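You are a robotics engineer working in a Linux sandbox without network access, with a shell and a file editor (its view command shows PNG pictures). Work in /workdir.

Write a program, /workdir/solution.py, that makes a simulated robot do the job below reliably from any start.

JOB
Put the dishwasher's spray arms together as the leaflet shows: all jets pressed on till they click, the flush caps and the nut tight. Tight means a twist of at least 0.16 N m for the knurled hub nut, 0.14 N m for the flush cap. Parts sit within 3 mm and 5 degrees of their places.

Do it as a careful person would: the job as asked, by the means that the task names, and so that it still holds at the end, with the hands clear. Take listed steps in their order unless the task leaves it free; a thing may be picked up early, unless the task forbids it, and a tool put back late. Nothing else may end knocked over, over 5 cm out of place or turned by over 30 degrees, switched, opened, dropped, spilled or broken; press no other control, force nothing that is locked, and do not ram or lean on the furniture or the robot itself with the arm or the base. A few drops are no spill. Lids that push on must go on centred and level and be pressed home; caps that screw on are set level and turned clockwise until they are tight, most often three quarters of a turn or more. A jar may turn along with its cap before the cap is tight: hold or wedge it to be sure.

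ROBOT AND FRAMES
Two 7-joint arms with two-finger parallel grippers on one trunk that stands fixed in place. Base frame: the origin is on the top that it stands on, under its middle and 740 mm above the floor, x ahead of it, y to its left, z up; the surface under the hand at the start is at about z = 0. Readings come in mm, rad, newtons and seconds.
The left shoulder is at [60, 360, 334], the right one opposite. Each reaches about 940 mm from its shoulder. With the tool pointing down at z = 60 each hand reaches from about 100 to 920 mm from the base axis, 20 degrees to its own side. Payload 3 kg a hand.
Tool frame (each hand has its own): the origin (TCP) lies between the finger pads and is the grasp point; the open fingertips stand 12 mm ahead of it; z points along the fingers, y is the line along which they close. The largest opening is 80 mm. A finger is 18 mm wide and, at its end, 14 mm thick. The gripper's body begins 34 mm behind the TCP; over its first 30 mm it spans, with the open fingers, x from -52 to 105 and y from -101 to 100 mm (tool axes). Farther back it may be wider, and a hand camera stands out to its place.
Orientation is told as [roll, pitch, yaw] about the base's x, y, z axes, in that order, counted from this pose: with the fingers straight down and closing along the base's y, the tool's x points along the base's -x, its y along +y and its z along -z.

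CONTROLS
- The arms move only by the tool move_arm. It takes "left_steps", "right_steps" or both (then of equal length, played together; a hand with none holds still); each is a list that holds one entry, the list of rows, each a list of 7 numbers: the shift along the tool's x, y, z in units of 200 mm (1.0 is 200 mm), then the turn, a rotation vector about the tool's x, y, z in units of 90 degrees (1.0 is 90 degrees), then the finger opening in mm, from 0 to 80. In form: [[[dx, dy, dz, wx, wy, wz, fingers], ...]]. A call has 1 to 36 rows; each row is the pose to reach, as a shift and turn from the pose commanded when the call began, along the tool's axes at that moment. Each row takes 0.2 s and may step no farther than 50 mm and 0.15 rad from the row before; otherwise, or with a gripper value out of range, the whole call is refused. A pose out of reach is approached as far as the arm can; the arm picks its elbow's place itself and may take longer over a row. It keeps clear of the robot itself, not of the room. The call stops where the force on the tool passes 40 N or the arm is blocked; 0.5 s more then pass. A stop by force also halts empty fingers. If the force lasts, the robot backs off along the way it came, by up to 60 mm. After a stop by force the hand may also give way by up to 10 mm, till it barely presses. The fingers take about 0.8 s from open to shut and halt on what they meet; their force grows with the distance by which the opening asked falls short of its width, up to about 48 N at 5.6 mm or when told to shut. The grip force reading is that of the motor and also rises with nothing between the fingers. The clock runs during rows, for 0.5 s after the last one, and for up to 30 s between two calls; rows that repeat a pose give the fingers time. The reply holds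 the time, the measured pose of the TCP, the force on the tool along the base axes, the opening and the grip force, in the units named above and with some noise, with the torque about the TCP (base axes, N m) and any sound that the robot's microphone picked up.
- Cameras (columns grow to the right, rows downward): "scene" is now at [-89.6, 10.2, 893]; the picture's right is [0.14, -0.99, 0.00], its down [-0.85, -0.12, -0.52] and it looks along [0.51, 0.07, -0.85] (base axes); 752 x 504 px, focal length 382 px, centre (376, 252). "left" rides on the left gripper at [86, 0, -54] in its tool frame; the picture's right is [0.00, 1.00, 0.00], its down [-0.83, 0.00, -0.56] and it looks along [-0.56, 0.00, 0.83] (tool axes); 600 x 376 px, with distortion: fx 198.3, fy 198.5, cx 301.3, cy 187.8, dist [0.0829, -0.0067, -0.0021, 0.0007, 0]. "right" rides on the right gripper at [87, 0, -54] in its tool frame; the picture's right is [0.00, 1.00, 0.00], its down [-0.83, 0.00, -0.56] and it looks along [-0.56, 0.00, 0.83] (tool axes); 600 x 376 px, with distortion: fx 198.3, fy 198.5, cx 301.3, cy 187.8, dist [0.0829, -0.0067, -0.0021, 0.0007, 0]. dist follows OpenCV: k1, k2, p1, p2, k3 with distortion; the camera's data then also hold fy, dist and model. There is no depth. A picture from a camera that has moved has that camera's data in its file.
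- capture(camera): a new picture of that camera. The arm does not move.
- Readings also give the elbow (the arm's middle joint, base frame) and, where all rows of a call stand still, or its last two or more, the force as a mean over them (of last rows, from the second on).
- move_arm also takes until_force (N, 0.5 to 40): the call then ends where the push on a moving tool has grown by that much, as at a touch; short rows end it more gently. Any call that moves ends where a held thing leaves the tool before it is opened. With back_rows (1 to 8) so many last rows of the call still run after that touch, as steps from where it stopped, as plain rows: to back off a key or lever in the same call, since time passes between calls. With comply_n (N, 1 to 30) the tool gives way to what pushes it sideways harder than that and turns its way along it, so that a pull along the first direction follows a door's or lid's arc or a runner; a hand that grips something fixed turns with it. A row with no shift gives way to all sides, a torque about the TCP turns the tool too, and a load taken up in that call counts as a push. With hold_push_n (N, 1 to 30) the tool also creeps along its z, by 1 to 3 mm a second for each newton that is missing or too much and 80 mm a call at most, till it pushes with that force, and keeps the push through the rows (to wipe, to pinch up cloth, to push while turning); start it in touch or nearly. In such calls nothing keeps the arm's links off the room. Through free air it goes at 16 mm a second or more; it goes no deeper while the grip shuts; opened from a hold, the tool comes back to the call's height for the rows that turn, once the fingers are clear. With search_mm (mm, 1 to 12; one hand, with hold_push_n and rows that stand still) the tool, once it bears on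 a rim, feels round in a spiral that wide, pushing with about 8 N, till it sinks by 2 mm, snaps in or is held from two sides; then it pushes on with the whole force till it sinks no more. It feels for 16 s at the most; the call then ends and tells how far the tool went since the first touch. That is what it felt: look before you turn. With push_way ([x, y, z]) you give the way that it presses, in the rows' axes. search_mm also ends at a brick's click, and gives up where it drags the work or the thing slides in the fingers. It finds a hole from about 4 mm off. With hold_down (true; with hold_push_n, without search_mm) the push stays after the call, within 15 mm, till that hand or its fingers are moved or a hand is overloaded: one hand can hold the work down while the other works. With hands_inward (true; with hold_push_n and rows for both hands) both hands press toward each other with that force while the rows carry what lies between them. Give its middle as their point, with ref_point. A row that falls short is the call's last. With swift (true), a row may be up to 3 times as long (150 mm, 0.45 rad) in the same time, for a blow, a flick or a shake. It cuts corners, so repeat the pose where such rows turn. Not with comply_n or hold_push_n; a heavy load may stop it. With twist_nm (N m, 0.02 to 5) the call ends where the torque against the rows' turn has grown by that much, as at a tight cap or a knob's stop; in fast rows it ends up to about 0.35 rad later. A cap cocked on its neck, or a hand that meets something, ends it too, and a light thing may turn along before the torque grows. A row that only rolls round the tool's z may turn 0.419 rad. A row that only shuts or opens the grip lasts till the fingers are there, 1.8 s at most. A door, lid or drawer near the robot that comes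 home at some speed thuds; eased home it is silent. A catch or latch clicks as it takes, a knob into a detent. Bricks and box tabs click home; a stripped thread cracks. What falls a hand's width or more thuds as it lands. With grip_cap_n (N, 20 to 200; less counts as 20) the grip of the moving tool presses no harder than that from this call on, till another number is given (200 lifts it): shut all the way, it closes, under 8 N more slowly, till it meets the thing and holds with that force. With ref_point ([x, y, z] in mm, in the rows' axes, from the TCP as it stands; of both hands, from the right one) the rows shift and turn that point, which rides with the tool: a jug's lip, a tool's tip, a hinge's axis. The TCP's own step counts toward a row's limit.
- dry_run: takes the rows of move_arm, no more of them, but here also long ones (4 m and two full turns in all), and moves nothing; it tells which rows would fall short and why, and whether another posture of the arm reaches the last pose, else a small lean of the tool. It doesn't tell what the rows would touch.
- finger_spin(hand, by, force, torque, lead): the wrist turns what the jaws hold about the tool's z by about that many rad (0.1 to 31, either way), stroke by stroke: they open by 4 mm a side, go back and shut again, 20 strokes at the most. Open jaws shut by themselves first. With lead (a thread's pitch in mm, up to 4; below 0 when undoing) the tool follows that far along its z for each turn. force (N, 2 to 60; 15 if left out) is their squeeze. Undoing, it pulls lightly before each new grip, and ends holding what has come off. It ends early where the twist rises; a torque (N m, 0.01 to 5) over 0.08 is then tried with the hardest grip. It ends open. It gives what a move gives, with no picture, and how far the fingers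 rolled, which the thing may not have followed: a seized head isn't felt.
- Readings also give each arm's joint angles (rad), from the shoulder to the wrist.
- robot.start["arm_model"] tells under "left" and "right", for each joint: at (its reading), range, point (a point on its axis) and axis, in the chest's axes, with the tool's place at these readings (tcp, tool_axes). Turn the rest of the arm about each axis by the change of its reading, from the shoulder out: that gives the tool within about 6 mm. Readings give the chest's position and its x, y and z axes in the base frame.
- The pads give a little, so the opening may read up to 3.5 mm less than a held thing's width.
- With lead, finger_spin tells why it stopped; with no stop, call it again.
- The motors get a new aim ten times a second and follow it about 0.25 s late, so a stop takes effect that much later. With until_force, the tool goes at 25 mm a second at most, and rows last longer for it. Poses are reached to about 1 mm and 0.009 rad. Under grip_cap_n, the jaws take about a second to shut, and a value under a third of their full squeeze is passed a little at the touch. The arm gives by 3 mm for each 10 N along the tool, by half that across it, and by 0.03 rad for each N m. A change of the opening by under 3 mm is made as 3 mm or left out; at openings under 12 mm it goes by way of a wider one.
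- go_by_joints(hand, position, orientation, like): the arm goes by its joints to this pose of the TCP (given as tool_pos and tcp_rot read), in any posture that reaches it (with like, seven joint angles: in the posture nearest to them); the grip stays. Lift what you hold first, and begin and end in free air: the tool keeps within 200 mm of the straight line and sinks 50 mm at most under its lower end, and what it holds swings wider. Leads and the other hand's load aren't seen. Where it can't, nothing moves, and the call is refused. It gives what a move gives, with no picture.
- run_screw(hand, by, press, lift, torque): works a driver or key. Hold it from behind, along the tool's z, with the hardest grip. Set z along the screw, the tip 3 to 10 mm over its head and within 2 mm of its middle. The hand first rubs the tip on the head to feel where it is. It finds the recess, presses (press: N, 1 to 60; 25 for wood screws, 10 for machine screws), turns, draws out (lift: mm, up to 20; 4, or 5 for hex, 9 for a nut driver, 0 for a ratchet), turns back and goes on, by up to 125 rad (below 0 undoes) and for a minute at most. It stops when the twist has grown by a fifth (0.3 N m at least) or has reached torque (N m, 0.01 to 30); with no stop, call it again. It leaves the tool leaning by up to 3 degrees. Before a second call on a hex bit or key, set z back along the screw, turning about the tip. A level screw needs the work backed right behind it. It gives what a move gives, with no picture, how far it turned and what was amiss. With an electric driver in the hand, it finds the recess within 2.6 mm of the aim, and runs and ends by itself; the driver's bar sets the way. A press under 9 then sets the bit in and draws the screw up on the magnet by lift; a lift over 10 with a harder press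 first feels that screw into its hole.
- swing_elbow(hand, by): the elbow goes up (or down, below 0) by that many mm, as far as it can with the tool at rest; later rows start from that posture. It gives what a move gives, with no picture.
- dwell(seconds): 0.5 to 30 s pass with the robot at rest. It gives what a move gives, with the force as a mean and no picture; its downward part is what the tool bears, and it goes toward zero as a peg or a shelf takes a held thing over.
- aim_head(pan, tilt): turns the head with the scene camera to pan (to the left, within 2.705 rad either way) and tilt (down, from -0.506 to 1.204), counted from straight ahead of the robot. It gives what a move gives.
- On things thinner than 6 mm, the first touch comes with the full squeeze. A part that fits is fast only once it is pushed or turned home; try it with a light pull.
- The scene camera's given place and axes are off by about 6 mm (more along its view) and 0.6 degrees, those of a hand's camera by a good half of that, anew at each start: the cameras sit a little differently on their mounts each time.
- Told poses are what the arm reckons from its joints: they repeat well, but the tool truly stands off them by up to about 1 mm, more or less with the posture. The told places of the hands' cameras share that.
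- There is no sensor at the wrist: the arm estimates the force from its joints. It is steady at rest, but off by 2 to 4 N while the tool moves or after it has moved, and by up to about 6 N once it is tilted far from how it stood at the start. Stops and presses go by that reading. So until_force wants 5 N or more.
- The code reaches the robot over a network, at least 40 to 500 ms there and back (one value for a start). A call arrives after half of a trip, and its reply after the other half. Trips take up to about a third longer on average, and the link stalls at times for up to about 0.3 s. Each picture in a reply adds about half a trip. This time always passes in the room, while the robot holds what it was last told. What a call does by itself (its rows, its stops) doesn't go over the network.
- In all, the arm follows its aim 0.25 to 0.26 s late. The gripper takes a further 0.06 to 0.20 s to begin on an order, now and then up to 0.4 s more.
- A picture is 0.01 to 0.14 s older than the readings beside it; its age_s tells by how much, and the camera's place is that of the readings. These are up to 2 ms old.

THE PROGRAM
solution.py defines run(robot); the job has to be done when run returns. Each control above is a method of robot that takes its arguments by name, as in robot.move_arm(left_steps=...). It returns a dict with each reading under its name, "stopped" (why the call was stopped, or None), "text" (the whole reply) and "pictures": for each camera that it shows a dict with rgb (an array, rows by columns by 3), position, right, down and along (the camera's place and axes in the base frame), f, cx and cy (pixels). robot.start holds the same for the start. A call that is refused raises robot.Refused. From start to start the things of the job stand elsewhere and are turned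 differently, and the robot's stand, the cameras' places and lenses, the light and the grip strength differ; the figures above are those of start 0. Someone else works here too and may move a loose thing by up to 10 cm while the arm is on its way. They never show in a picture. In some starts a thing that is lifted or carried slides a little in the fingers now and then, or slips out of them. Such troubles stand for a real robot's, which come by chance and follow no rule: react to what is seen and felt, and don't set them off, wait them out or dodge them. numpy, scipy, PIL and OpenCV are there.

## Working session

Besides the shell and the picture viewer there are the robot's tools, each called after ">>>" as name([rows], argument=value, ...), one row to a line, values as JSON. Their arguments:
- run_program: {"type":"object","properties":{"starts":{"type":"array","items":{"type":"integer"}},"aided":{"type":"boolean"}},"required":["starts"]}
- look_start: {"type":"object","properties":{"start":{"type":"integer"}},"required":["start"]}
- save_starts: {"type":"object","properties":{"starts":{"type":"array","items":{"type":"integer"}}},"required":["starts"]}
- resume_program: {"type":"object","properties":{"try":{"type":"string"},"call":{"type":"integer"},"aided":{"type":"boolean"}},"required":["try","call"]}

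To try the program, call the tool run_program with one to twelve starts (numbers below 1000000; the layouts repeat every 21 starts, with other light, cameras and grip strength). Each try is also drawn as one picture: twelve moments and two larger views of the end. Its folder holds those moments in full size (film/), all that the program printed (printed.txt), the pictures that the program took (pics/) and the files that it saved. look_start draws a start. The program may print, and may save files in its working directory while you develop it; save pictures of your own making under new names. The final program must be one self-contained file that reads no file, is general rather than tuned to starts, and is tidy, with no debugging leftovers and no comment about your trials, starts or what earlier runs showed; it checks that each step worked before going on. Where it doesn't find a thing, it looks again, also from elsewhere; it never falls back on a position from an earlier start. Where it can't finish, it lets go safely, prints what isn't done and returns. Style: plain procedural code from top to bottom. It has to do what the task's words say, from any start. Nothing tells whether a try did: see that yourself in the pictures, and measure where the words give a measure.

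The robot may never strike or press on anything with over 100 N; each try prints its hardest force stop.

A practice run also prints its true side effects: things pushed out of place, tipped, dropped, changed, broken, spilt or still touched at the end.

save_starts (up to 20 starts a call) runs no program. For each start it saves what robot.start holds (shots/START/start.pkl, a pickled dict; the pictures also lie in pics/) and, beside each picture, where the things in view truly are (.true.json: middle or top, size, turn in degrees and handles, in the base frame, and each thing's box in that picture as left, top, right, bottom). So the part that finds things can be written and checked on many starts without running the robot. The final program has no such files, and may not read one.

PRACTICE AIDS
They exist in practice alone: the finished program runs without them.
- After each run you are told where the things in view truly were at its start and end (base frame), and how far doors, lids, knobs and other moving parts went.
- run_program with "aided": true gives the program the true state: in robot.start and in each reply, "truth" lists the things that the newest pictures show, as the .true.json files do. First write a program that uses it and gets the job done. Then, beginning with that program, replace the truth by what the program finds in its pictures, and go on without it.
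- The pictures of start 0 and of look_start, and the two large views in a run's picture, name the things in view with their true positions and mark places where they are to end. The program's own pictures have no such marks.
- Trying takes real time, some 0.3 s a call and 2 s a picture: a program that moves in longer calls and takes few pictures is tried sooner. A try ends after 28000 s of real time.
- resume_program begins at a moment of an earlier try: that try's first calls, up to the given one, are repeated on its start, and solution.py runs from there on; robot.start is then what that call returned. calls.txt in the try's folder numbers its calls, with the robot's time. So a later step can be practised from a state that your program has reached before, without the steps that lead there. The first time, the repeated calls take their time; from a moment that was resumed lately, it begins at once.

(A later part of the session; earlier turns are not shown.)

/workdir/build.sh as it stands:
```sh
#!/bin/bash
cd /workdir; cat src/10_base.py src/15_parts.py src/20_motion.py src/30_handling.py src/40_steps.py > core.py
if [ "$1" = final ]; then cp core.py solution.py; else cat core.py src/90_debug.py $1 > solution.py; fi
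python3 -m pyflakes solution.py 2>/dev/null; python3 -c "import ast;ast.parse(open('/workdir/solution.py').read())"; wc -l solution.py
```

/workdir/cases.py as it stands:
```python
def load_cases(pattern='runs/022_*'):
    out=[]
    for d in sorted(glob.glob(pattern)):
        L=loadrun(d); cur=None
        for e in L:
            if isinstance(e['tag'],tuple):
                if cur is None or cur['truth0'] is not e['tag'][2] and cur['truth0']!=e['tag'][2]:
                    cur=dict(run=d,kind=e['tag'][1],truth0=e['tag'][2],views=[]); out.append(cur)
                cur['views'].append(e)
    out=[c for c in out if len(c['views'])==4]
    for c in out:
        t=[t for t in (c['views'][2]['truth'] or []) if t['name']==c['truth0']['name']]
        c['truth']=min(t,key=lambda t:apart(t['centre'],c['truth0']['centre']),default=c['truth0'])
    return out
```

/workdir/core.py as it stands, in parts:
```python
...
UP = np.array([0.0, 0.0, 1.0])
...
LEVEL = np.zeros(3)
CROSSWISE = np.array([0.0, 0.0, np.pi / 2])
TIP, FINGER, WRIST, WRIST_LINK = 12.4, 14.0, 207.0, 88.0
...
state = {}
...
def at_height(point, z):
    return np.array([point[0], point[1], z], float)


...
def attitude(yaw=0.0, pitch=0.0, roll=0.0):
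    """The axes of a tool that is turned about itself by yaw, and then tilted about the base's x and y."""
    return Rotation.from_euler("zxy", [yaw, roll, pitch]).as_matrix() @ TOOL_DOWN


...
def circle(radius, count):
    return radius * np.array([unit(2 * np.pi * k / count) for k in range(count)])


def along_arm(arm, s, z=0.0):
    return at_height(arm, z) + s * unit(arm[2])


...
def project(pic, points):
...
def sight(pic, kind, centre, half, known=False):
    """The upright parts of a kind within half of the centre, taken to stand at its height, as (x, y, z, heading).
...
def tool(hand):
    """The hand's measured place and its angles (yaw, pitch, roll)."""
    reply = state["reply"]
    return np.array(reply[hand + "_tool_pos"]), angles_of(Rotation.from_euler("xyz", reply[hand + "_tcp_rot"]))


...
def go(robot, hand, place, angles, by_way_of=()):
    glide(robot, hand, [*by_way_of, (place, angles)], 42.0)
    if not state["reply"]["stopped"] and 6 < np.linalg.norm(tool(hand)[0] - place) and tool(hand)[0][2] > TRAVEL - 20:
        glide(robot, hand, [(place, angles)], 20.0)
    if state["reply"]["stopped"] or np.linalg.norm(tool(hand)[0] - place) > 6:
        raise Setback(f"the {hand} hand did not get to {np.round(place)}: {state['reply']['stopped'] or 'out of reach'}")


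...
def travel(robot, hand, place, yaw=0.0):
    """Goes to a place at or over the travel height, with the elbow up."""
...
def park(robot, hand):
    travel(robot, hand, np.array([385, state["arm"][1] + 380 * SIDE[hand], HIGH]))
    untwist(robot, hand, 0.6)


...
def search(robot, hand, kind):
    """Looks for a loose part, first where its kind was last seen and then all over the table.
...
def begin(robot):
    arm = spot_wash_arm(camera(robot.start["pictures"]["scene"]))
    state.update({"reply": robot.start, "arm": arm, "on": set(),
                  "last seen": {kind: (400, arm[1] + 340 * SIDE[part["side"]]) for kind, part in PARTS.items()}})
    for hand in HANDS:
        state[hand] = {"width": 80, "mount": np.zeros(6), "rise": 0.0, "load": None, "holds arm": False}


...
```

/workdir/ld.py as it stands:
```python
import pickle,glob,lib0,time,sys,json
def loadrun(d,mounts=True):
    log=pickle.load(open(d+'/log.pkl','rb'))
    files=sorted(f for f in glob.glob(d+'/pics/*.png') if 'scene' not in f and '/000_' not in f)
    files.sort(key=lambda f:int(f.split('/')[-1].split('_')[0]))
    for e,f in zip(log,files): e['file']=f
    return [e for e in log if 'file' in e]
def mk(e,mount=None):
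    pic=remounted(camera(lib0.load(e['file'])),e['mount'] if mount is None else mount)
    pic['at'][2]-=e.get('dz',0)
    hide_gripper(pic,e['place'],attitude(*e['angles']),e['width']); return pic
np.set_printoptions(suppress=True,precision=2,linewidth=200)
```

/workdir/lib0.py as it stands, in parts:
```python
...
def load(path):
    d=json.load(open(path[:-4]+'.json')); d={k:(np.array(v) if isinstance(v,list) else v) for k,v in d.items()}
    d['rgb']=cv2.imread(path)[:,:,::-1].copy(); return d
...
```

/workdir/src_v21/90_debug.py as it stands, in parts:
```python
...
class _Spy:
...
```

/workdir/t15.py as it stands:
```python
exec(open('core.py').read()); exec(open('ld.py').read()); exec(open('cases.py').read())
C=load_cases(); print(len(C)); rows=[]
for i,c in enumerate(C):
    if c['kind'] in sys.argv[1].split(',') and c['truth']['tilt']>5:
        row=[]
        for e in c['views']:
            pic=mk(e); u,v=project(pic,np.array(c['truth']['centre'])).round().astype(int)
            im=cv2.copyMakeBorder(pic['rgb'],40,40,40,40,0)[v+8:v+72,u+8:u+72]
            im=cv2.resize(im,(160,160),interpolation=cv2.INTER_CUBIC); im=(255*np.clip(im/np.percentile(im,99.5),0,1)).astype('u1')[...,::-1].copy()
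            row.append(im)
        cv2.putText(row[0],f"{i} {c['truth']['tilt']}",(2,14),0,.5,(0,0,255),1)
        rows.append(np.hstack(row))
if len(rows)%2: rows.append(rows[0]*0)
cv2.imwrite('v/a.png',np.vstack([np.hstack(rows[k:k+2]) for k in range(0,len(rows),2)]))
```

```bash
cd /workdir && grep -n "white jet at -72" runs/023_start49/printed.txt | head -3; awk '/===== press on the white jet at -72/{f=1} f' runs/023_start49/printed.txt | head -32 | cut -c1-330; echo ......; awk '/===== press on the white jet at -72/{f=1} f' runs/023_start60/printed.txt | grep -v "lower\|closer\|HELD\|fingers\|grasp" | head -24 | cut -c1-330
```

```text
325:[  937.8 #681] ===== press on the white jet at -72 mm (cpu 21)
346:press on the white jet at -72 mm: the right hand did not get to [ 599. -123.  123.]: out of reach
354:press on the white jet at -72 mm: the right hand did not get to [599. 126. 110.]: out of reach
[  937.8 #681] ===== press on the white jet at -72 mm (cpu 21)
[  943.6 #684] locate_arm  left 0 -> ({..},{..}) arm=[473.  122.3] 88.5
[  955.0 #698] closer white jet [530.13 451.34   4.  ] tri [530.19 451.3    4.06] 0.1
[  958.3 #699] lower  left [530.13 451.34  41.4 ] [0. 0. 0.] -> 0.70 p=[530.3 451.   42.1] F=[0.3, -0.4, 0.5] Tz=0.17 w=26.2 gf=0.1
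[  959.4 #701] closer white jet [530.13 451.34   4.  ] tri [530.1  451.33   4.23] 0.13
[  961.7 #702] lower  left [530.13 451.34  20.9 ] [0. 0. 0.] -> -0.30 p=[530.2 451.1  20.6] F=[0.7, 0.6, 1.0] Tz=0.18 w=26.2 gf=0.0
[  962.8 #703] fingers  left 0 -> None p=[530.2 451.1  20.6] F=[0.7, 0.7, 1.1] Tz=0.17 w=17.2 gf=43.6
[  962.8 #703] grasp  left white jet [530.13 451.34   4.  ] [530.13 451.34  20.9 ] [0. 0. 0.] -> True 
[  966.8 #706] HELD white rinse jet true-assumed [-0.7 -0.2 -0.3] tilt 0
[  966.8 #706] locate_arm  left 0 -> ({..},{..}) arm=[473.  122.2] 88.5
[  968.3 #708] HELD white rinse jet true-assumed [-0.   0.2  0. ] tilt 0
[  968.3 #708] check_load {..} left -> [1.39 0.05] 
[  976.3 #711] EVENT {'reach': 'ached as far as the arm can: row 5 (row 5: the arm would meet the other arm; short by 4.0 mm and 0.0 rad)[[0.093, 0.038, 0.503, 2.683, -0.04, 0.424, 0.632], [0.637, 0.787, 0.086, 1.649, 0.63, 0.494, 0.166]]'} [599.3, 128.2, 80.4] [-2.7, -0.2, -0.8] 0.0
[  977.8 #712] lower  right [599.02 127.17  72.76] [0.   0.   0.45] -> 0.54 p=[598.9 126.5  73.3] F=[-2.3, -0.4, -1.8] Tz=0.14 w=0.0 gf=29.4
[  980.9 #713] lower  left [401.13 123.44  74.6 ] [0. 0. 0.] -> 0.50 p=[401.  123.7  75.1] F=[-0.2, -0.4, 0.9] Tz=0.17 w=17.2 gf=43.4
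[  980.9 #714] HELD white rinse jet true-assumed [-0.9  0.3  0.5] tilt 0
[  983.9 #716] lower  left [401.13 123.44  65.6 ] [0. 0. 0.] -> 0.20 p=[401.6 123.3  65.8] F=[-1.5, -0.4, 0.8] Tz=0.21 w=17.2 gf=42.9
[  987.4 #720] EVENT {'heard': 'snap'} [400.9, 122.6, 63.6] [-6.2, 1.5, 19.4] 17.2
[  989.0 #721] press  left {'left': '1.00', 'right': '0.57'} -> True p=[401.5 123.5  65.4] F=[-1.4, -0.7, -1.8] Tz=0.02 w=17.2 gf=43.1
[  990.8 #722] fingers  left 25.20 -> None p=[401.5 123.2  65.8] F=[0.3, 0.1, 0.3] Tz=0.08 w=25.2 gf=0.0
[  993.0 #724] EVENT {'reach': 'ached as far as the arm can: row 1 (row 1: the arm would meet the other arm; short by 29.0 mm and 0.0 rad)[[0.187, 0.087, 0.401, 2.679, -0.079, 0.379, 0.66], [0.63, 0.791, 0.093, 1.651, 0.628, 0.494, 0.155]]'} [599.0, 126.4, 78.6] [-2.0, -0.9, -1.8] 0.0
press on the white jet at -72 mm: the right hand did not get to [ 599. -123.  123.]: out of reach
[  993.9 #725] EVENT {'reach': 'ached as far as the arm can: row 1 (row 1: the arm would meet the other arm; short by 13.0 mm and 0.0 rad)[[0.187, 0.087, 0.401, 2.681, -0.079, 0.379, 0.66], [0.63, 0.785, 0.091, 1.653, 0.627, 0.497, 0.157]]'} [599.0, 126.4, 80.7] [-2.1, -0.8, -1.7] 0.0
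while clearing the hands: the right hand did not get to [599. 126. 110.]: out of reach
[  994.7 #726] EVENT {'reach': 'ached as far as the arm can: row 1 (row 1: the arm would meet the other arm; short by 15.0 mm and 0.0 rad)[[0.187, 0.087, 0.401, 2.681, -0.079, 0.379, 0.66], [0.63, 0.785, 0.091, 1.653, 0.627, 0.497, 0.157]]'} [599.0, 126.4, 80.7] [-2.2, -0.8, -1.7] 0.0
while clearing the hands: the right hand did not get to [599. 126. 110.]: out of reach
[  995.6 #727] EVENT {'reach': 'ached as far as the arm can: row 1 (row 1: the arm would meet the other arm; short by 15.0 mm and 0.0 rad)[[0.187, 0.087, 0.401, 2.681, -0.079, 0.379, 0.66], [0.63, 0.785, 0.091, 1.653, 0.627, 0.497, 0.157]]'} [599.0, 126.4, 80.7] [-2.1, -0.8, -1.7] 0.0
while clearing the hands: the right hand did not get to [599. 126. 110.]: out of reach
[  996.5 #728] EVENT {'reach': 'ached as far as the arm can: row 1 (row 1: the arm would meet the other arm; short by 15.0 mm and 0.0 rad)[[0.187, 0.087, 0.401, 2.681, -0.079, 0.379, 0.66], [0.63, 0.785, 0.091, 1.653, 0.627, 0.497, 0.157]]'} [599.0, 126.4, 80.7] [-2.1, -0.8, -1.7] 0.0
press on the white jet at -72 mm: the right hand did not get to [599. 126. 110.]: out of reach
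[  997.3 #729] EVENT {'reach': 'ached as far as the arm can: row 1 (row 1: the arm would meet the other arm; short by 15.0 mm and 0.0 rad)[[0.187, 0.087, 0.401, 2.681, -0.079, 0.379, 0.66], [0.63, 0.785, 0.091, 1.653, 0.627, 0.497, 0.157]]'} [599.0, 126.4, 80.7] [-2.1, -0.8, -1.6] 0.0
while clearing the hands: the right hand did not get to [599. 126. 110.]: out of reach
......
[  883.4 #697] ===== press on the white jet at -72 mm (cpu 25)
[  888.2 #700] locate_arm  left 0 -> ({..},{..}) arm=[457.8 116.4] 84.1
[  908.3 #719] locate_arm  left 0 -> ({..},{..}) arm=[457.8 116.4] 84.1
[  909.5 #721] check_load {..} left -> [0.76 0.03] 
[  924.2 #732] EVENT {'heard': 'snap'} [386.2, 123.3, 64.2] [0.4, 3.4, 21.9] 17.5
[  925.0 #733] press  left {'left': '1.00', 'right': '0.57'} -> True p=[385.1 124.   65.6] F=[2.9, -0.8, -0.3] Tz=-0.2 w=17.5 gf=35.6
[  930.5 #738] locate_arm  left 0 -> ({..},{..}) arm=[457.8 116.1] 84.1
[  931.7 #740] ===== press on the white jet at 72 mm (cpu 26)
[  934.9 #743] locate_arm  left 0 -> ({..},{..}) arm=[458.1 116.1] 84.0
[  958.3 #766] locate_arm  left 0 -> ({..},{..}) arm=[458.  116.5] 84.1
[  959.5 #768] check_load {..} left -> [-0.15 -0.27] 
[  963.8 #770] EVENT {'reach': 'ached as far as the arm can: row 9 (row 9: the arm would meet the other arm; short by 14.0 mm and 0.0 rad)[[0.658, 0.293, -0.162, 2.293, 0.086, 0.553, 0.433], [0.778, 0.408, 0.363, 2.321, 1.047, 0.072, 0.047]]'} [332.3, 124.7, 98.7] [-1.0, -3.5, -1.6] 0.0
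[  964.6 #771] EVENT {'reach': 'ached as far as the arm can: row 1 (row 1: the arm would meet the other arm; short by 14.0 mm and 0.0 rad)[[0.658, 0.293, -0.162, 2.293, 0.086, 0.555, 0.435], [0.775, 0.408, 0.367, 2.32, 1.049, 0.07, 0.045]]'} [332.8, 125.1, 99.0] [0.5, -3.7, -1.8] 0.0
press on the white jet at 72 mm: the right hand did not get to [333. 139.  98.]: out of reach
[  974.9 #774] JOINTS right [-1.616, 0.517, 2.299, 2.751, -0.527, 0.827, 1.126] -> [0.672, -0.367, 0.077, 2.78, 0.038, 0.728, 0.71] [332.0, -110.9, 219.6] None
[  990.3 #782] locate_arm  left 0 -> ({..},{..}) arm=[457.7 116.4] 84.1
[ 1005.0 #797] locate_arm  left 0 -> ({..},{..}) arm=[457.9 116.5] 84.0
[ 1006.2 #799] check_load {..} left -> [0.46 0.18] 
[ 1010.6 #801] EVENT {'reach': 'ached as far as the arm can: row 9 (row 9: the arm would meet the other arm; short by 16.0 mm and 0.0 rad)[[0.614, 0.293, -0.119, 2.286, 0.072, 0.567, 0.433], [1.007, 0.382, 0.129, 2.299, 1.211, 0.155, -0.058]]'} [333.6, 122.9, 101.2] [0.4, -1.6, -1.3] 0.0
[ 1011.3 #802] EVENT {'reach': 'ached as far as the arm can: row 1 (row 1: the arm would meet the other arm; short by 16.0 mm and 0.0 rad)[[0.614, 0.293, -0.119, 2.286, 0.072, 0.567, 0.435], [1.005, 0.384, 0.133, 2.299, 1.216, 0.154, -0.065]]'} [333.7, 122.8, 101.1] [1.4, -1.1, -1.0] 0.0
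[ 1012.1 #803] EVENT {'reach': 'ached as far as the arm can: row 1 (row 1: the arm would meet the other arm; short by 7.0 mm and 0.0 rad)[[0.614, 0.293, -0.119, 2.286, 0.072, 0.567, 0.435], [1.005, 0.382, 0.133, 2.299, 1.216, 0.154, -0.063]]'} [333.7, 122.8, 101.2] [1.4, -1.1, -1.0] 0.0
press on the white jet at 72 mm: the right hand did not get to [333. 139.  98.]: out of reach
[ 1030.5 #812] locate_arm  left 0 -> ({..},{..}) arm=[457.9 116.4] 84.1
[ 1047.8 #831] locate_arm  left 0 -> ({..},{..}) arm=[457.8 116.6] 84.0
```

```bash
cd /workdir && grep -h -B3 -A2 "passed\|40 N\|over 40" runs/023_*/printed.txt | cut -c1-260 | head -60
```

```text
[  696.9 #456] check_load {..} right -> [-0.57  0.25] 
[  701.1 #457] lower  right [419.09  17.27  64.7 ] [-0.    0.16  0.  ] -> -1.10 p=[418.3  16.6  63.6] F=[2.6, 0.0, -0.1] Tz=-0.04 w=33.9 gf=21.1
[  703.2 #460] HELD hub seal true-assumed [-1.2  0.3 -0.7] tilt 0
[  707.1 #461] EVENT {'stopped': 'stopped in row 12 (right hand): the force on the tool passed its limit at 40 N (the readings are from after the stop); the commanded pose is now the measured one'} [419.7, 16.7, 41.7] [2.3, -1.0, 2.3] 34.1
[  707.1 #461] lower  right [419.09  17.27  41.2 ] [-0.    0.16  0.  ] -> 0.50 p=[419.7  16.7  41.7] F=[2.3, -1.0, 2.3] Tz=-0.18 w=34.1 gf=20.7
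[  708.4 #462] fingers  right 42.10 -> None p=[419.7  16.6  41.7] F=[2.0, -1.6, 1.5] Tz=-0.17 w=42.0 gf=0.0
--
[  252.4 #191] lower  left [438.27 113.61  55.4 ] [0. 0. 0.] -> -0.10 p=[439.2 113.7  55.3] F=[1.0, -0.8, -0.5] Tz=-0.16 w=0.0 gf=32.3
[  254.5 #192] lower  left [438.27 113.61  45.4 ] [0. 0. 0.] -> 4.10 p=[438.7 113.   49.5] F=[-0.6, -0.8, -0.5] Tz=-0.24 w=0.0 gf=31.9
[  254.5 #192] feel_top  left [438.27 113.61  37.  ] 0 -> 0.10 p=[438.7 113.   49.5] F=[-0.6, -0.8, -0.5] Tz=-0.24 w=0.0 gf=31.9
[  261.0 #199] EVENT {'stopped': 'stopped in row 1 (left hand): the force on the tool passed its limit at 40 N (the readings are from after the stop); the commanded pose is now the measured one'} [439.3, 112.6, 49.5] [-0.3, 0.2, 0.4] 0.0
[  261.0 #199] press  left {'left': '1.00'} -> False p=[439.3 112.6  49.5] F=[-0.3, 0.2, 0.4] Tz=-0.21 w=0.0 gf=32.0
[  262.3 #201] locate_arm  left 70 -> ({..},{..}) arm=[435.8  43.4] 88.0
--
[  373.6 #280] fingers  left 0 -> None p=[430.4 313.7  15.2] F=[1.5, 1.3, 0.1] Tz=0.25 w=38.2 gf=50.1
[  376.3 #282] locate_arm  right -208 -> ({..},{-154: '[455.17 -46.75  37.  ]', -112: '[452.42  -4.58  37.  ]', -70: '[449.68  37.61  37.  ]'}) arm=[445.2 107.2] 93.7
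[  381.0 #283] lower  right [ 458.65 -100.37   38.4 ] [0. 0. 0.] -> -0.20 p=[ 458.3 -100.1   38.2] F=[-0.4, -0.2, 2.1] Tz=-0.02 w=41.8 gf=0.1
[  389.7 #290] EVENT {'stopped': 'stopped in row 1 (left hand): the force on the tool passed its limit at 40 N (the readings are from after the stop); the commanded pose is now the measured one'} [458.2, -100.7, 37.7] [0.3, -0.7, 2.3] 41.8
tighten the right flush cap: the right hand did not get to [ 459. -100.   38.]: stopped in row 1 (left hand): the force on the tool passed its limit at 40 N (the readings are from after the stop); the commanded pose is now the measured one
[  391.3 #291] fingers  left 46.20 -> None p=[430.6 313.8  14.7] F=[0.6, -0.6, 0.1] Tz=0.03 w=46.4 gf=0.2
[  401.6 #295] locate_arm  left 208 -> ({..},{70: '[440.74 175.37  37.  ]', 112: '[437.4 217.6  37. ]', 154: '[434.24 259.82  37.  ]', 208: '[429.61 313.99  28.5 ]'}) arm=[446.3 106.1] 94.6
--
[  438.4 #315] fingers  right 41.50 -> None p=[462.8 -99.8  35.7] F=[-0.9, 0.3, 0.4] Tz=0.02 w=41.8 gf=0.1
[  443.4 #318] fingers  right 0 -> None p=[ 462.3 -100.8   37.7] F=[-1.1, -3.2, 2.6] Tz=0.05 w=29.9 gf=50.2
[  447.1 #320] fingers  right 41.50 -> None p=[462.9 -99.8  36.6] F=[0.2, -0.1, 1.6] Tz=0.12 w=41.8 gf=0.0
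[  449.7 #321] EVENT {'stopped': 'stopped in row 9 (left hand): the force on the tool passed its limit at 40 N (the readings are from after the stop); the commanded pose is now the measured one'} [462.7, -99.9, 37.4] [-0.9, -1.0, -0.3] 41.8
[  452.0 #323] fingers  right 0 -> None p=[ 462.5 -100.6   38.2] F=[-2.1, -2.8, 1.5] Tz=0.1 w=30.6 gf=49.3
[  454.4 #324] EVENT {'stopped': 'stopped in row 9 (right hand): the torque grew by the amount asked; the commanded pose is now the measured one'} [462.4, -100.6, 37.3] [1.1, -0.4, 0.3] 30.2
--
[  360.5 #234] lower  left [440.43 273.88  38.8 ] [0. 0. 0.] -> 6.40 p=[440.3 273.8  45.2] F=[0.8, -0.1, 0.7] Tz=0.08 w=19.7 gf=40.8
[  363.4 #235] EVENT {'stopped': 'stopped in row 2 (left hand): it sank and bears again, or is held from two sides; the commanded pose is now the measured one', 'text': ['the left tool went since the first touch: [-0.1, 0.1, -4.8]']} [440.5, 273.3, 39.6] [1.2,
[  364.5 #236] lower  left [440.5 273.3  38.8] [0. 0. 0.] -> 0.80 p=[440.6 273.2  39.6] F=[0.0, -0.5, 3.8] Tz=0.01 w=19.7 gf=41.2
[  372.6 #243] EVENT {'stopped': 'stopped in row 1 (left hand): the force on the tool passed its limit at 42 N (the readings are from after the stop); the commanded pose is now the measured one'} [441.3, 273.2, 38.9] [1.5, -1.3, 1.6] 19.7
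[  372.6 #243] press  left {'left': '1.00'} -> False p=[441.3 273.2  38.9] F=[1.5, -1.3, 1.6] Tz=0.05 w=19.7 gf=40.9
[  374.8 #244] fingers  left 27.70 -> None p=[441.2 273.1  38.7] F=[1.7, 0.2, 0.4] Tz=0.03 w=27.8 gf=0.1
--
[  691.0 #455] fingers  right 42.00 -> None p=[467.6  67.9  41.3] F=[2.8, 1.7, -0.5] Tz=0.0 w=42.1 gf=0.1
[  692.4 #457] locate_arm  right 0 -> ({..},{..}) arm=[467.8  67.9] 87.2
[  696.6 #458] lower  right [467.79  67.87  50.4 ] [0. 0. 0.] -> 0.10 p=[467.1  68.3  50.5] F=[3.3, 2.3, -2.1] Tz=0.14 w=23.0 gf=0.1
[  698.8 #459] EVENT {'stopped': 'stopped in row 7 (right hand): the force on the tool passed its limit at 40 N (the readings are from after the stop); the commanded pose is now the measured one'} [468.2, 68.0, 44.0] [2.6, 2.5, 0.4] 23.0
[  698.8 #459] lower  right [467.79  67.87  40.4 ] [0. 0. 0.] -> 3.60 p=[468.2  68.   44. ] F=[2.6, 2.5, 0.4] Tz=0.15 w=23.0 gf=0.0
[  698.8 #459] feel_top  right [467.79  67.87  32.  ] 22 -> -0.40 p=[468.2  68.   44. ] F=[2.6, 2.5, 0.4] Tz=0.15 w=23.0 gf=0.0
```

```bash
cd /workdir && awk '/===== put on the right flush cap/{f=1} /===== tighten the right flush cap/{f=0} f' runs/023_start60/printed.txt | cut -c1-200 | head -50; grep -l dry_run *.py src*/* 2>/dev/null; python3 - <<'E'
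import pickle
s=pickle.load(open('/workdir/shots/0/start.pkl','rb'))
print(s['arm_model']['right'])
E
```

```text
[  255.4 #223] ===== put on the right flush cap (cpu 15)
put on the right flush cap: the flush cap is no longer where it was seen
[  265.0 #236] locate_arm  right -208 -> ({..},{-154: '[444.83 -33.17  37.  ]', -112: '[448.75   8.97  37.  ]', -70: '[452.64  51.04  37.  ]'}) arm=[459.1 120.5] 84.7
[  268.2 #237] lower  right [439.88 -86.64  56.4 ] [0. 0. 0.] -> 0.60 p=[440.8 -86.6  57. ] F=[-0.9, 0.0, -1.9] Tz=0.24 w=21.5 gf=0.1
[  270.4 #238] lower  right [439.88 -86.64  46.4 ] [0. 0. 0.] -> -0.30 p=[439.5 -87.2  46.1] F=[0.2, 0.1, -0.8] Tz=0.28 w=21.5 gf=0.1
[  270.4 #238] feel_top  right [439.88 -86.64  38.  ] 22 -> -4.30 p=[439.5 -87.2  46.1] F=[0.2, 0.1, -0.8] Tz=0.28 w=21.5 gf=0.1
put on the right flush cap: its top is -4.3 mm off the height it should have
[  283.1 #255] closer flush cap [ 514.63 -271.93    4.  ] tri [ 514.53 -271.98    4.08] 0.19
[  286.3 #256] lower  right [ 514.63 -271.93   38.4 ] [0. 0. 0.] -> 0.00 p=[ 514.2 -271.4   38.4] F=[1.1, -2.4, 0.3] Tz=0.23 w=39.5 gf=0.1
[  289.3 #261] closer flush cap [ 514.63 -271.93    4.  ] tri [ 514.45 -271.94    4.27] 0.2
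[  291.4 #262] lower  right [ 514.63 -271.93   19.4 ] [0. 0. 0.] -> 0.20 p=[ 514.3 -272.3   19.6] F=[0.7, 1.6, 0.3] Tz=0.17 w=39.5 gf=0.2
[  292.3 #263] fingers  right 0 -> None p=[ 514.3 -272.3   19.7] F=[0.6, 1.5, 0.6] Tz=0.17 w=30.8 gf=35.0
[  292.3 #263] grasp  right flush cap [ 514.63 -271.93    4.  ] [ 514.63 -271.93   19.4 ] [0. 0. 0.] -> True 
[  295.2 #266] HELD flush cap true-assumed [ 0.3  0.9 -0. ] tilt 0
[  295.2 #266] locate_arm  right -208 -> ({..},{-154: '[444.68 -33.16  37.  ]', -112: '[448.52   8.96  37.  ]', -70: '[452.56  51.08  37.  ]', -208: '[439.19 -87.24  28.5 ]'}) arm=[459.3 120.3] 84.5
[  295.2 #266] check_load {..} right -> [0.27 0.53] 
[  299.0 #267] lower  right [438.86 -87.56  46.7 ] [-0.  0.  0.] -> 0.50 p=[439.5 -87.2  47.2] F=[1.2, 0.3, -0.2] Tz=0.21 w=30.8 gf=35.0
[  299.8 #269] HELD flush cap true-assumed [-0.1  0.1 -0.2] tilt 0
[  301.2 #270] lower  right [438.86 -87.56  39.7 ] [-0.  0.  0.] -> 0.30 p=[438.8 -87.6  40. ] F=[0.4, -1.2, -0.2] Tz=0.14 w=30.8 gf=35.1
[  302.1 #271] fingers  right 38.80 -> None p=[438.9 -87.5  38.7] F=[0.6, -1.3, -0.9] Tz=0.21 w=38.8 gf=0.1
[  303.4 #273] locate_arm  right -208 -> ({..},{-154: '[444.19 -33.65  37.  ]', -112: '[448.06   8.49  37.  ]', -70: '[452.02  50.5   37.  ]'}) arm=[458.5 120. ] 84.7
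[  306.8 #274] lower  right [439.21 -87.14  56.4 ] [0. 0. 0.] -> -0.30 p=[439.2 -86.5  56.1] F=[0.0, -0.4, -0.8] Tz=0.17 w=21.8 gf=0.0
[  308.6 #275] lower  right [439.21 -87.14  46.4 ] [0. 0. 0.] -> 4.10 p=[438.7 -87.3  50.5] F=[0.9, 1.5, -2.2] Tz=0.04 w=21.8 gf=0.0
[  308.6 #275] feel_top  right [439.21 -87.14  38.  ] 22 -> 0.10 p=[438.7 -87.3  50.5] F=[0.9, 1.5, -2.2] Tz=0.04 w=21.8 gf=0.0
{'at': [0.43878, 0.30735, 0.07069, 1.75894, -0.02461, 1.07617, 0.51819], 'range': [[-2.86234, 2.86234], [-1.72788, 1.72788], [-2.86234, 2.86234], [0.10472, 3.03687], [-2.86234, 2.86234], [-0.57596, 3.12414], [-3.64774, 2.07694]], 'point': [[60.0, -360.0, 0.0], [60.0, -360.0, 0.0], [146.6, -319.4, 301.2], [215.1, -280.8, 276.3], [543.8, -95.9, 166.6], [543.8, -95.9, 166.6], [620.3, -52.3, 59.6]], 'axis': [[0.0, 0.0, 1.0], [-0.4249, 0.9053, 0.0], [0.2739, 0.1286, 0.9531], [-0.4848, 0.8744, 0.0214], [0.7648, 0.4356, -0.4748], [-0.495, 0.8689, -0.0003], [0.0001, -0.0002, -1.0]], 'slides': [False, False, False, False, False, False, False], 'tcp': [620.3, -52.4, -40.4], 'tool_axes': [[-1.0, 0.0003, -0.0001], [0.0003, 1.0, -0.0002], [0.0001, -0.0002, -1.0]]}
```

```bash
cd /workdir && cat > /tmp/dry.py <<'E'
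import re
def dry(robot, hand, stops):
    poses = [tool(hand)]
    for place, angles, n in stops:
        s, t = poses[-1]
        poses += [(s + (place - s) * k / n, t + (angles - t) * k / n) for k in range(1, n + 1)]
    here, axes = tool(hand)[0], attitude(*tool(hand)[1])
    rows = [np.r_[axes.T @ (p - here) / 200, Rotation.from_matrix(axes.T @ attitude(*a)).as_rotvec() / (np.pi / 2), 0].tolist() for p, a in poses[1:]]
    return robot.dry_run(**{hand + '_steps': [rows]})
def run(robot):
    robot = _Spy(robot); begin(robot); first = True
    for hub in ((490, 133), (430, 133)):
        for head in (-0.1, 0.1):
            rinse = np.array([*hub, head]); state['arm'] = rinse + CROSSWISE
            for s in (-72, 72):
                park(robot, 'right'); park(robot, 'left')
                travel(robot, 'left', np.array([500, hub[1] + 340, 110.]))
                travel(robot, 'left', at_height(hub, 110)); travel(robot, 'left', along_arm(rinse, s, 125))
                touch = along_arm(rinse, -126 * np.sign(s), 55.5)
                state['right']['width'] = 0
                travel(robot, 'right', touch + [0, -250, 70])
                for z in (125, 85):
                    go(robot, 'left', along_arm(rinse, s, z), LEVEL)
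                    out = []
                    for yaw, pitch, roll in ((0, 0, .45), (0, 0, .6), (0, -.25, .45), (0, .25, .45), (0, -.25, .6), (0, .25, .6), (0, 0, .75)):
                        a = np.array([yaw, pitch, roll]); b = touch - attitude(*a) @ [0, -FINGER, TIP] + 25 * UP
                        r = dry(robot, 'right', [(b + [0, -170, 25], a, 5), (b + [0, -60, 0], a, 3), (b + [0, 140, 0], a, 20)])
                        if first: print(r['text']); print({k: v for k, v in r.items() if k != 'text'}); first = False
                        m = re.search(r'row (\d+): ([^;)]*)', r['text'])
                        out.append(((int(m.group(1)) - 9) * 10 - 60, m.group(2)[-9:]) if m else 140)
                    print(hub, head, s, z, state['reply']['left_joint angles'][:3], out)
E
./build.sh /tmp/dry.py
```

```text
1129 solution.py
```

>>> run_program(starts=[0], aided=true)

```text
start 0: the program ran to its end; ended at 136 s after 185 calls; force stops 0; side effects: none; picture: runs/024_start0/film.png
truly, at the start (base frame, mm): wash arm middle [482.0, 114.0, 34.0], turned -88.0 degrees; hub seal middle [365.0, -265.0, 14.0], turned -89.0 degrees; rinse arm middle [476.0, -186.0, 15.0], turned -89.0 degrees; bearing washer middle [419.0, -264.0, 14.0], turned -89.0 degrees; knurled hub nut middle [477.0, -263.0, 11.0], turned -89.0 degrees; blue wash jet middle [338.0, 523.0, 13.0], turned -88.0 degrees; blue wash jet middle [350.0, 369.0, 9.0], turned 54.0 degrees; blue wash jet middle [396.0, 525.0, 13.0], turned -88.0 degrees; blue wash jet middle [502.0, 450.0, 13.0], turned 107.0 degrees; blue wash jet middle [453.0, 527.0, 13.0], turned -88.0 degrees; blue wash jet middle [519.0, 371.0, 9.0], turned -4.0 degrees; flush cap middle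 [537.0, -263.0, 11.0], turned -89.0 degrees; flush cap middle [595.0, -262.0, 11.0], turned -89.0 degrees; red rinse jet middle [510.0, 529.0, 13.0], turned -88.0 degrees; white rinse jet middle [584.0, 314.0, 9.0], turned 49.0 degrees; white rinse jet middle [568.0, 531.0, 13.0], turned -88.0 degrees
truly, at the end (base frame, mm): wash arm middle [482.0, 114.0, 34.0], turned -88.0 degrees; hub seal middle [365.0, -265.0, 14.0], turned -89.0 degrees; rinse arm middle [476.0, -186.0, 15.0], turned -89.0 degrees; bearing washer middle [419.0, -264.0, 14.0], turned -89.0 degrees; knurled hub nut middle [477.0, -263.0, 11.0], turned -89.0 degrees; blue wash jet middle [338.0, 523.0, 13.0], turned -88.0 degrees; blue wash jet middle [350.0, 369.0, 9.0], turned 54.0 degrees; blue wash jet middle [396.0, 525.0, 13.0], turned -88.0 degrees; blue wash jet middle [502.0, 450.0, 13.0], turned 107.0 degrees; blue wash jet middle [453.0, 527.0, 13.0], turned -88.0 degrees; blue wash jet middle [519.0, 371.0, 9.0], turned -4.0 degrees; flush cap middle [537.0, -263.0, 11.0], turned -89.0 degrees; flush cap middle [595.0, -262.0, 11.0], turned -89.0 degrees; red rinse jet middle [510.0, 529.0, 13.0], turned -88.0 degrees; white rinse jet middle [584.0, 314.0, 9.0], turned 49.0 degrees; white rinse jet middle [568.0, 531.0, 13.0], turned -88.0 degrees
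 arm'), (110, 'other arm'), (40, 'other arm'), (120, 'other arm'), (60, 'other arm'), 140, (120, 'other arm')]
(490, 133) -0.1 -72 85 [0.358, 0.173, 0.175] [(100, 'other arm'), (120, 'other arm'), (70, 'other arm'), (120, 'other arm'), (70, 'other arm'), 140, (110, 'other arm')]
(490, 133) -0.1 72 125 [0.44, 0.339, 0.0] [(-10, 'other arm'), (40, 'other arm'), 140, (-50, 'other arm'), 140, (-10, 'other arm'), 140]
(490, 133) -0.1 72 85 [0.433, 0.429, 0.003] [(-30, 'other arm'), (10, 'other arm'), 140, (-70, 'other arm'), 140, (-40, 'other arm'), (50, 'other arm')]
(490, 133) 0.1 -72 125 [0.641, 0.061, -0.059] [(60, 'other arm'), (80, 'other arm'), (0, 'other arm'), (100, 'stretched'), (20, 'other arm'), (130, 'stretched'), (70, 'other arm')]
(490, 133) 0.1 -72 85 [0.634, 0.187, -0.051] [(60, 'other arm'), (80, 'other arm'), (40, 'other arm'), (90, 'other arm'), (30, 'other arm'), (130, 'stretched'), (80, 'other arm')]
(490, 133) 0.1 72 125 [0.745, 0.346, -0.323] [(30, 'other arm'), (80, 'other arm'), 140, (-30, 'other arm'), 140, (20, 'other arm'), 140]
(490, 133) 0.1 72 85 [0.714, 0.436, -0.284] [(0, 'other arm'), (40, 'other arm'), 140, (-50, 'other arm'), 140, (-10, 'other arm'), (90, 'other arm')]
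[   76.9 #40] JOINTS left [0.201, -0.49, -0.695, 2.786, -0.44, 0.796, -0.115] -> [-0.445, -0.393, 0.005, 2.801, 0.007, 0.731, -0.445] [387.4, 513.8, 220.4] None
(430, 133) -0.1 -72 125 [0.182, -0.084, 0.476] [140, 140, (100, 'other arm'), 140, (130, 'other arm'), 140, 140]
(430, 133) -0.1 -72 85 [0.152, 0.087, 0.449] [140, 140, (100, 'other arm'), 140, (130, 'other arm'), 140, 140]
(430, 133) -0.1 72 125 [0.234, 0.23, 0.243] [(0, 'other arm'), (50, 'other arm'), 140, (-40, 'other arm'), 140, (0, 'other arm'), (110, 'other arm')]
(430, 133) -0.1 72 85 [0.248, 0.328, 0.218] [(-10, 'other arm'), (20, 'other arm'), 140, (-50, 'other arm'), (130, 'other arm'), (-20, 'other arm'), (60, 'other arm')]
(430, 133) 0.1 -72 125 [0.421, -0.054, 0.255] [(110, 'other arm'), (110, 'other arm'), (70, 'other arm'), 140, (90, 'other arm'), 140, (110, 'other arm')]
(430, 133) 0.1 -72 85 [0.405, 0.096, 0.239] [(110, 'other arm'), (120, 'other arm'), (70, 'other arm'), 140, (90, 'other arm'), 140, 140]
(430, 133) 0.1 72 125 [0.431, 0.204, 0.03] [(30, 'other arm'), (80, 'other arm'), 140, (-10, 'other arm'), 140, (30, 'other arm'), 140]
(430, 133) 0.1 72 85 [0.431, 0.311, 0.03] [(10, 'other arm'), (50, 'other arm'), 140, (-30, 'other arm'), 140, (0, 'other arm'), (90, 'other arm')]
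```

```bash
cd /workdir && sed -n 278,292p runs/023_start48/calls.txt | cut -c1-250; cat > /tmp/a.py <<'E'
exec(open('core.py').read()); exec(open('ld.py').read())
L=loadrun('runs/023_start60'); ims=[]
for e in L:
    if 223<e['call']<236:
        pic=mk(e); sp=sight(pic,'flush cap',np.r_[e['place'][:2]+[30,0],4.],(140,130))
        print(e['call'],e['place'],sp)
        im=pic['rgb'][...,::-1].astype('u1').copy()
        for s in sp: cv2.circle(im,tuple(project(pic,s[:3]+14*UP).astype(int).tolist()),3,(0,0,255),-1)
        ims.append(im)
cv2.imwrite('v/a.png',np.hstack(ims[:3]))
E
python3 /tmp/a.py
```

```text
278 369.2 s move_arm
279 371.8 s move_arm
280 373.6 s move_arm
281 376.3 s move_arm
282 376.5 s capture
283 381.0 s move_arm
284 381.9 s move_arm
285 383.6 s move_arm
286 384.5 s move_arm
287 385.4 s move_arm
288 387.8 s move_arm
289 388.7 s move_arm
290 389.7 s move_arm
291 391.3 s move_arm
292 394.4 s move_arm
226 [ 400.5 -203.9  129.9] [array([448.19, -84.24,   4.  ,   0.  ])]
228 [ 399.6 -143.2  130.4] [array([ 514.71, -272.25,    4.  ,    0.  ]), array([ 572.47, -273.38,    4.  ,    0.  ])]
230 [ 400.4 -220.8  130.5] [array([447.31, -83.32,   4.  ,   0.  ])]
232 [ 398.7 -159.5  129. ] [array([ 514.71, -272.45,    4.  ,    0.  ]), array([447.32, -87.63,   4.  ,   0.  ])]
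234 [440.4 -92.6  95.1] [array([445.28, -91.48,   4.  ,   0.  ])]
```

View /workdir/v/a.png

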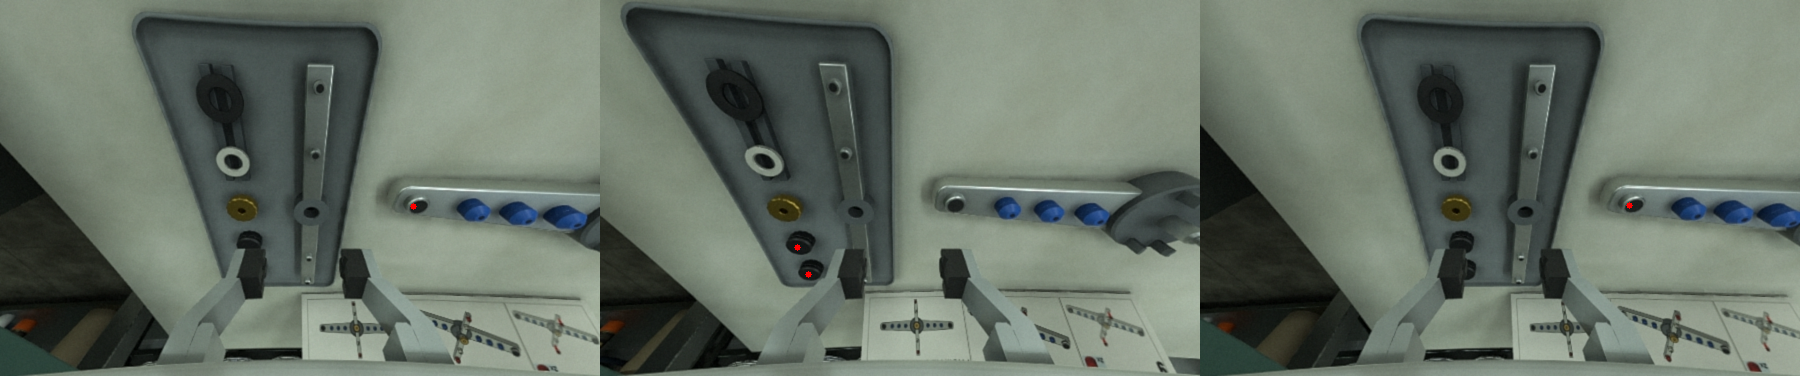

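```bash
cd /workdir && cat > /tmp/a.py <<'E'
exec(open('core.py').read()); exec(open('ld.py').read()); exec(open('cases.py').read())
C=load_cases()
for i,c in enumerate(C):
    t=c['truth']; print(i,c['run'][-7:],c['kind'],t['centre'],t['tilt'],t.get('turn',t.get('yaw')),t['foot_top_z'],t.get('size'))
print(C[0]['truth'])
E
python3 /tmp/a.py; python3 t15.py 'flush cap,hub nut,white jet'
```

```text
0 _start1 blue jet [570.0, 308.0, 15.0] 90 -89.0 [1.0, 29.0] [21.0, 21.0, 17.0]
1 _start1 blue jet [401.0, -17.0, 11.0] 90 139.0 [-3.0, 24.0] [21.0, 21.0, 17.0]
2 _start1 blue jet [471.0, 35.0, 38.0] 138 97.0 [21.0, 54.0] [21.0, 21.0, 17.0]
3 _start1 blue jet [468.0, 95.0, 29.0] 0 -109.0 [20.0, 37.0] [21.0, 21.0, 17.0]
4 _start1 white jet [365.0, 314.0, 13.0] 90 -53.0 [0.0, 26.0] [18.0, 18.0, 17.0]
5 _start1 white jet [254.0, 150.0, 9.0] 180 -154.0 [0.0, 17.0] [18.0, 18.0, 17.0]
6 _start1 red jet [577.0, 434.0, 13.0] 90 -138.0 [1.0, 26.0] [18.0, 18.0, 17.0]
7 _start1 flush cap [397.0, -37.0, 16.0] 131 39.0 [-3.0, 35.0] [32.0, 32.0, 14.0]
8 _start1 flush cap [389.0, -280.0, 27.0] 0 -79.0 [20.0, 34.0] [32.0, 32.0, 14.0]
9 _start1 hub nut [458.0, -17.0, 31.0] 31 -91.0 [15.0, 47.0] [34.0, 34.0, 14.0]
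10 _start1 washer [421.0, -209.0, 2.0] 0 -63.0 [0.0, 4.0] [30.0, 30.0, 4.0]
11 _start1 hub seal [518.0, -313.0, 6.0] 0 -60.0 [4.0, 8.0] [35.0, 35.0, 4.0]
12 start12 blue jet [300.0, 310.0, 11.0] 83 145.0 [-4.0, 25.0] [21.0, 21.0, 17.0]
13 start12 blue jet [138.0, 21.0, 11.0] 90 -139.0 [-4.0, 25.0] [21.0, 21.0, 17.0]
14 start12 blue jet [328.0, 345.0, 9.0] 0 -167.0 [0.0, 17.0] [21.0, 21.0, 17.0]
15 start12 white jet [430.0, 292.0, 9.0] 130 -85.0 [-5.0, 23.0] [18.0, 18.0, 17.0]
16 start12 white jet [354.0, 571.0, 9.0] 90 -121.0 [-4.0, 22.0] [18.0, 18.0, 17.0]
17 start12 red jet [301.0, 236.0, 9.0] 90 -87.0 [-3.0, 22.0] [18.0, 18.0, 17.0]
18 start12 flush cap [417.0, -120.0, 7.0] 180 19.0 [0.0, 14.0] [32.0, 32.0, 14.0]
19 start12 hub nut [374.0, -212.0, 11.0] 180 46.0 [4.0, 18.0] [34.0, 34.0, 14.0]
20 start12 washer [487.0, -123.0, 2.0] 0 -70.0 [0.0, 4.0] [30.0, 30.0, 4.0]
21 start16 blue jet [413.0, 137.0, 10.0] 138 117.0 [-5.0, 24.0] [21.0, 21.0, 17.0]
22 start16 blue jet [398.0, 142.0, 10.0] 138 44.0 [-6.0, 25.0] [21.0, 21.0, 17.0]
23 start16 blue jet [356.0, 174.0, 11.0] 90 -48.0 [-4.0, 25.0] [21.0, 21.0, 17.0]
24 start16 white jet [520.0, 134.0, 9.0] 130 -142.0 [-5.0, 24.0] [18.0, 18.0, 17.0]
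25 start16 white jet [490.0, 137.0, 9.0] 90 16.0 [-3.0, 22.0] [18.0, 18.0, 17.0]
26 start16 red jet [431.0, 250.0, 9.0] 130 11.0 [-5.0, 24.0] [18.0, 18.0, 17.0]
27 start16 flush cap [510.0, -119.0, 7.0] 180 -33.0 [0.0, 14.0] [32.0, 32.0, 14.0]
28 start19 blue jet [288.0, 374.0, 15.0] 90 6.0 [1.0, 29.0] [21.0, 21.0, 17.0]
29 _start2 blue jet [391.0, 84.0, 9.0] 0 58.0 [0.0, 17.0] [21.0, 21.0, 17.0]
30 _start2 blue jet [386.0, 250.0, 9.0] 0 169.0 [0.0, 17.0] [21.0, 21.0, 17.0]
31 _start2 blue jet [399.0, 64.0, 9.0] 0 56.0 [0.0, 17.0] [21.0, 21.0, 17.0]
32 _start2 blue jet [373.0, 70.0, 11.0] 90 102.0 [-3.0, 24.0] [21.0, 21.0, 17.0]
33 _start2 white jet [400.0, 330.0, 13.0] 90 81.0 [3.0, 24.0] [18.0, 18.0, 17.0]
34 _start2 white jet [446.0, 270.0, 9.0] 0 -124.0 [0.0, 17.0] [18.0, 18.0, 17.0]
35 _start2 red jet [329.0, 110.0, 9.0] 130 -176.0 [-5.0, 24.0] [18.0, 18.0, 17.0]
36 _start2 flush cap [450.0, -290.0, 27.0] 0 -55.0 [20.0, 34.0] [32.0, 32.0, 14.0]
37 _start2 flush cap [361.0, -123.0, 7.0] 180 -117.0 [0.0, 14.0] [32.0, 32.0, 14.0]
38 _start2 hub nut [508.0, -356.0, 11.0] 0 -77.0 [4.0, 18.0] [34.0, 34.0, 14.0]
39 _start2 washer [394.0, -146.0, 2.0] 0 -65.0 [0.0, 4.0] [30.0, 30.0, 4.0]
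40 _start8 blue jet [389.0, -22.0, 10.0] 138 -134.0 [-6.0, 26.0] [21.0, 21.0, 17.0]
41 _start8 blue jet [484.0, 76.0, 11.0] 85 178.0 [-3.0, 25.0] [21.0, 21.0, 17.0]
42 _start8 blue jet [501.0, 258.0, 11.0] 90 42.0 [-4.0, 25.0] [21.0, 21.0, 17.0]
43 _start8 white jet [340.0, 71.0, 9.0] 130 -47.0 [-5.0, 24.0] [18.0, 18.0, 17.0]
44 _start8 white jet [573.0, 47.0, 9.0] 130 -72.0 [-6.0, 25.0] [18.0, 18.0, 17.0]
45 _start8 red jet [216.0, 150.0, 9.0] 90 58.0 [-4.0, 22.0] [18.0, 18.0, 17.0]
46 _start8 flush cap [534.0, -159.0, 7.0] 180 -117.0 [0.0, 14.0] [32.0, 32.0, 14.0]
47 _start8 hub nut [496.0, -143.0, 7.0] 180 -137.0 [0.0, 14.0] [34.0, 34.0, 14.0]
48 _start8 washer [388.0, -106.0, 2.0] 0 -71.0 [0.0, 4.0] [30.0, 30.0, 4.0]
{'name': 'blue wash jet', 'centre': [570.0, 308.0, 15.0], 'size': [21.0, 21.0, 17.0], 'yaw': -89.0, 'tilt': 90, 'foot_top_z': [1.0, 29.0]}
49
```

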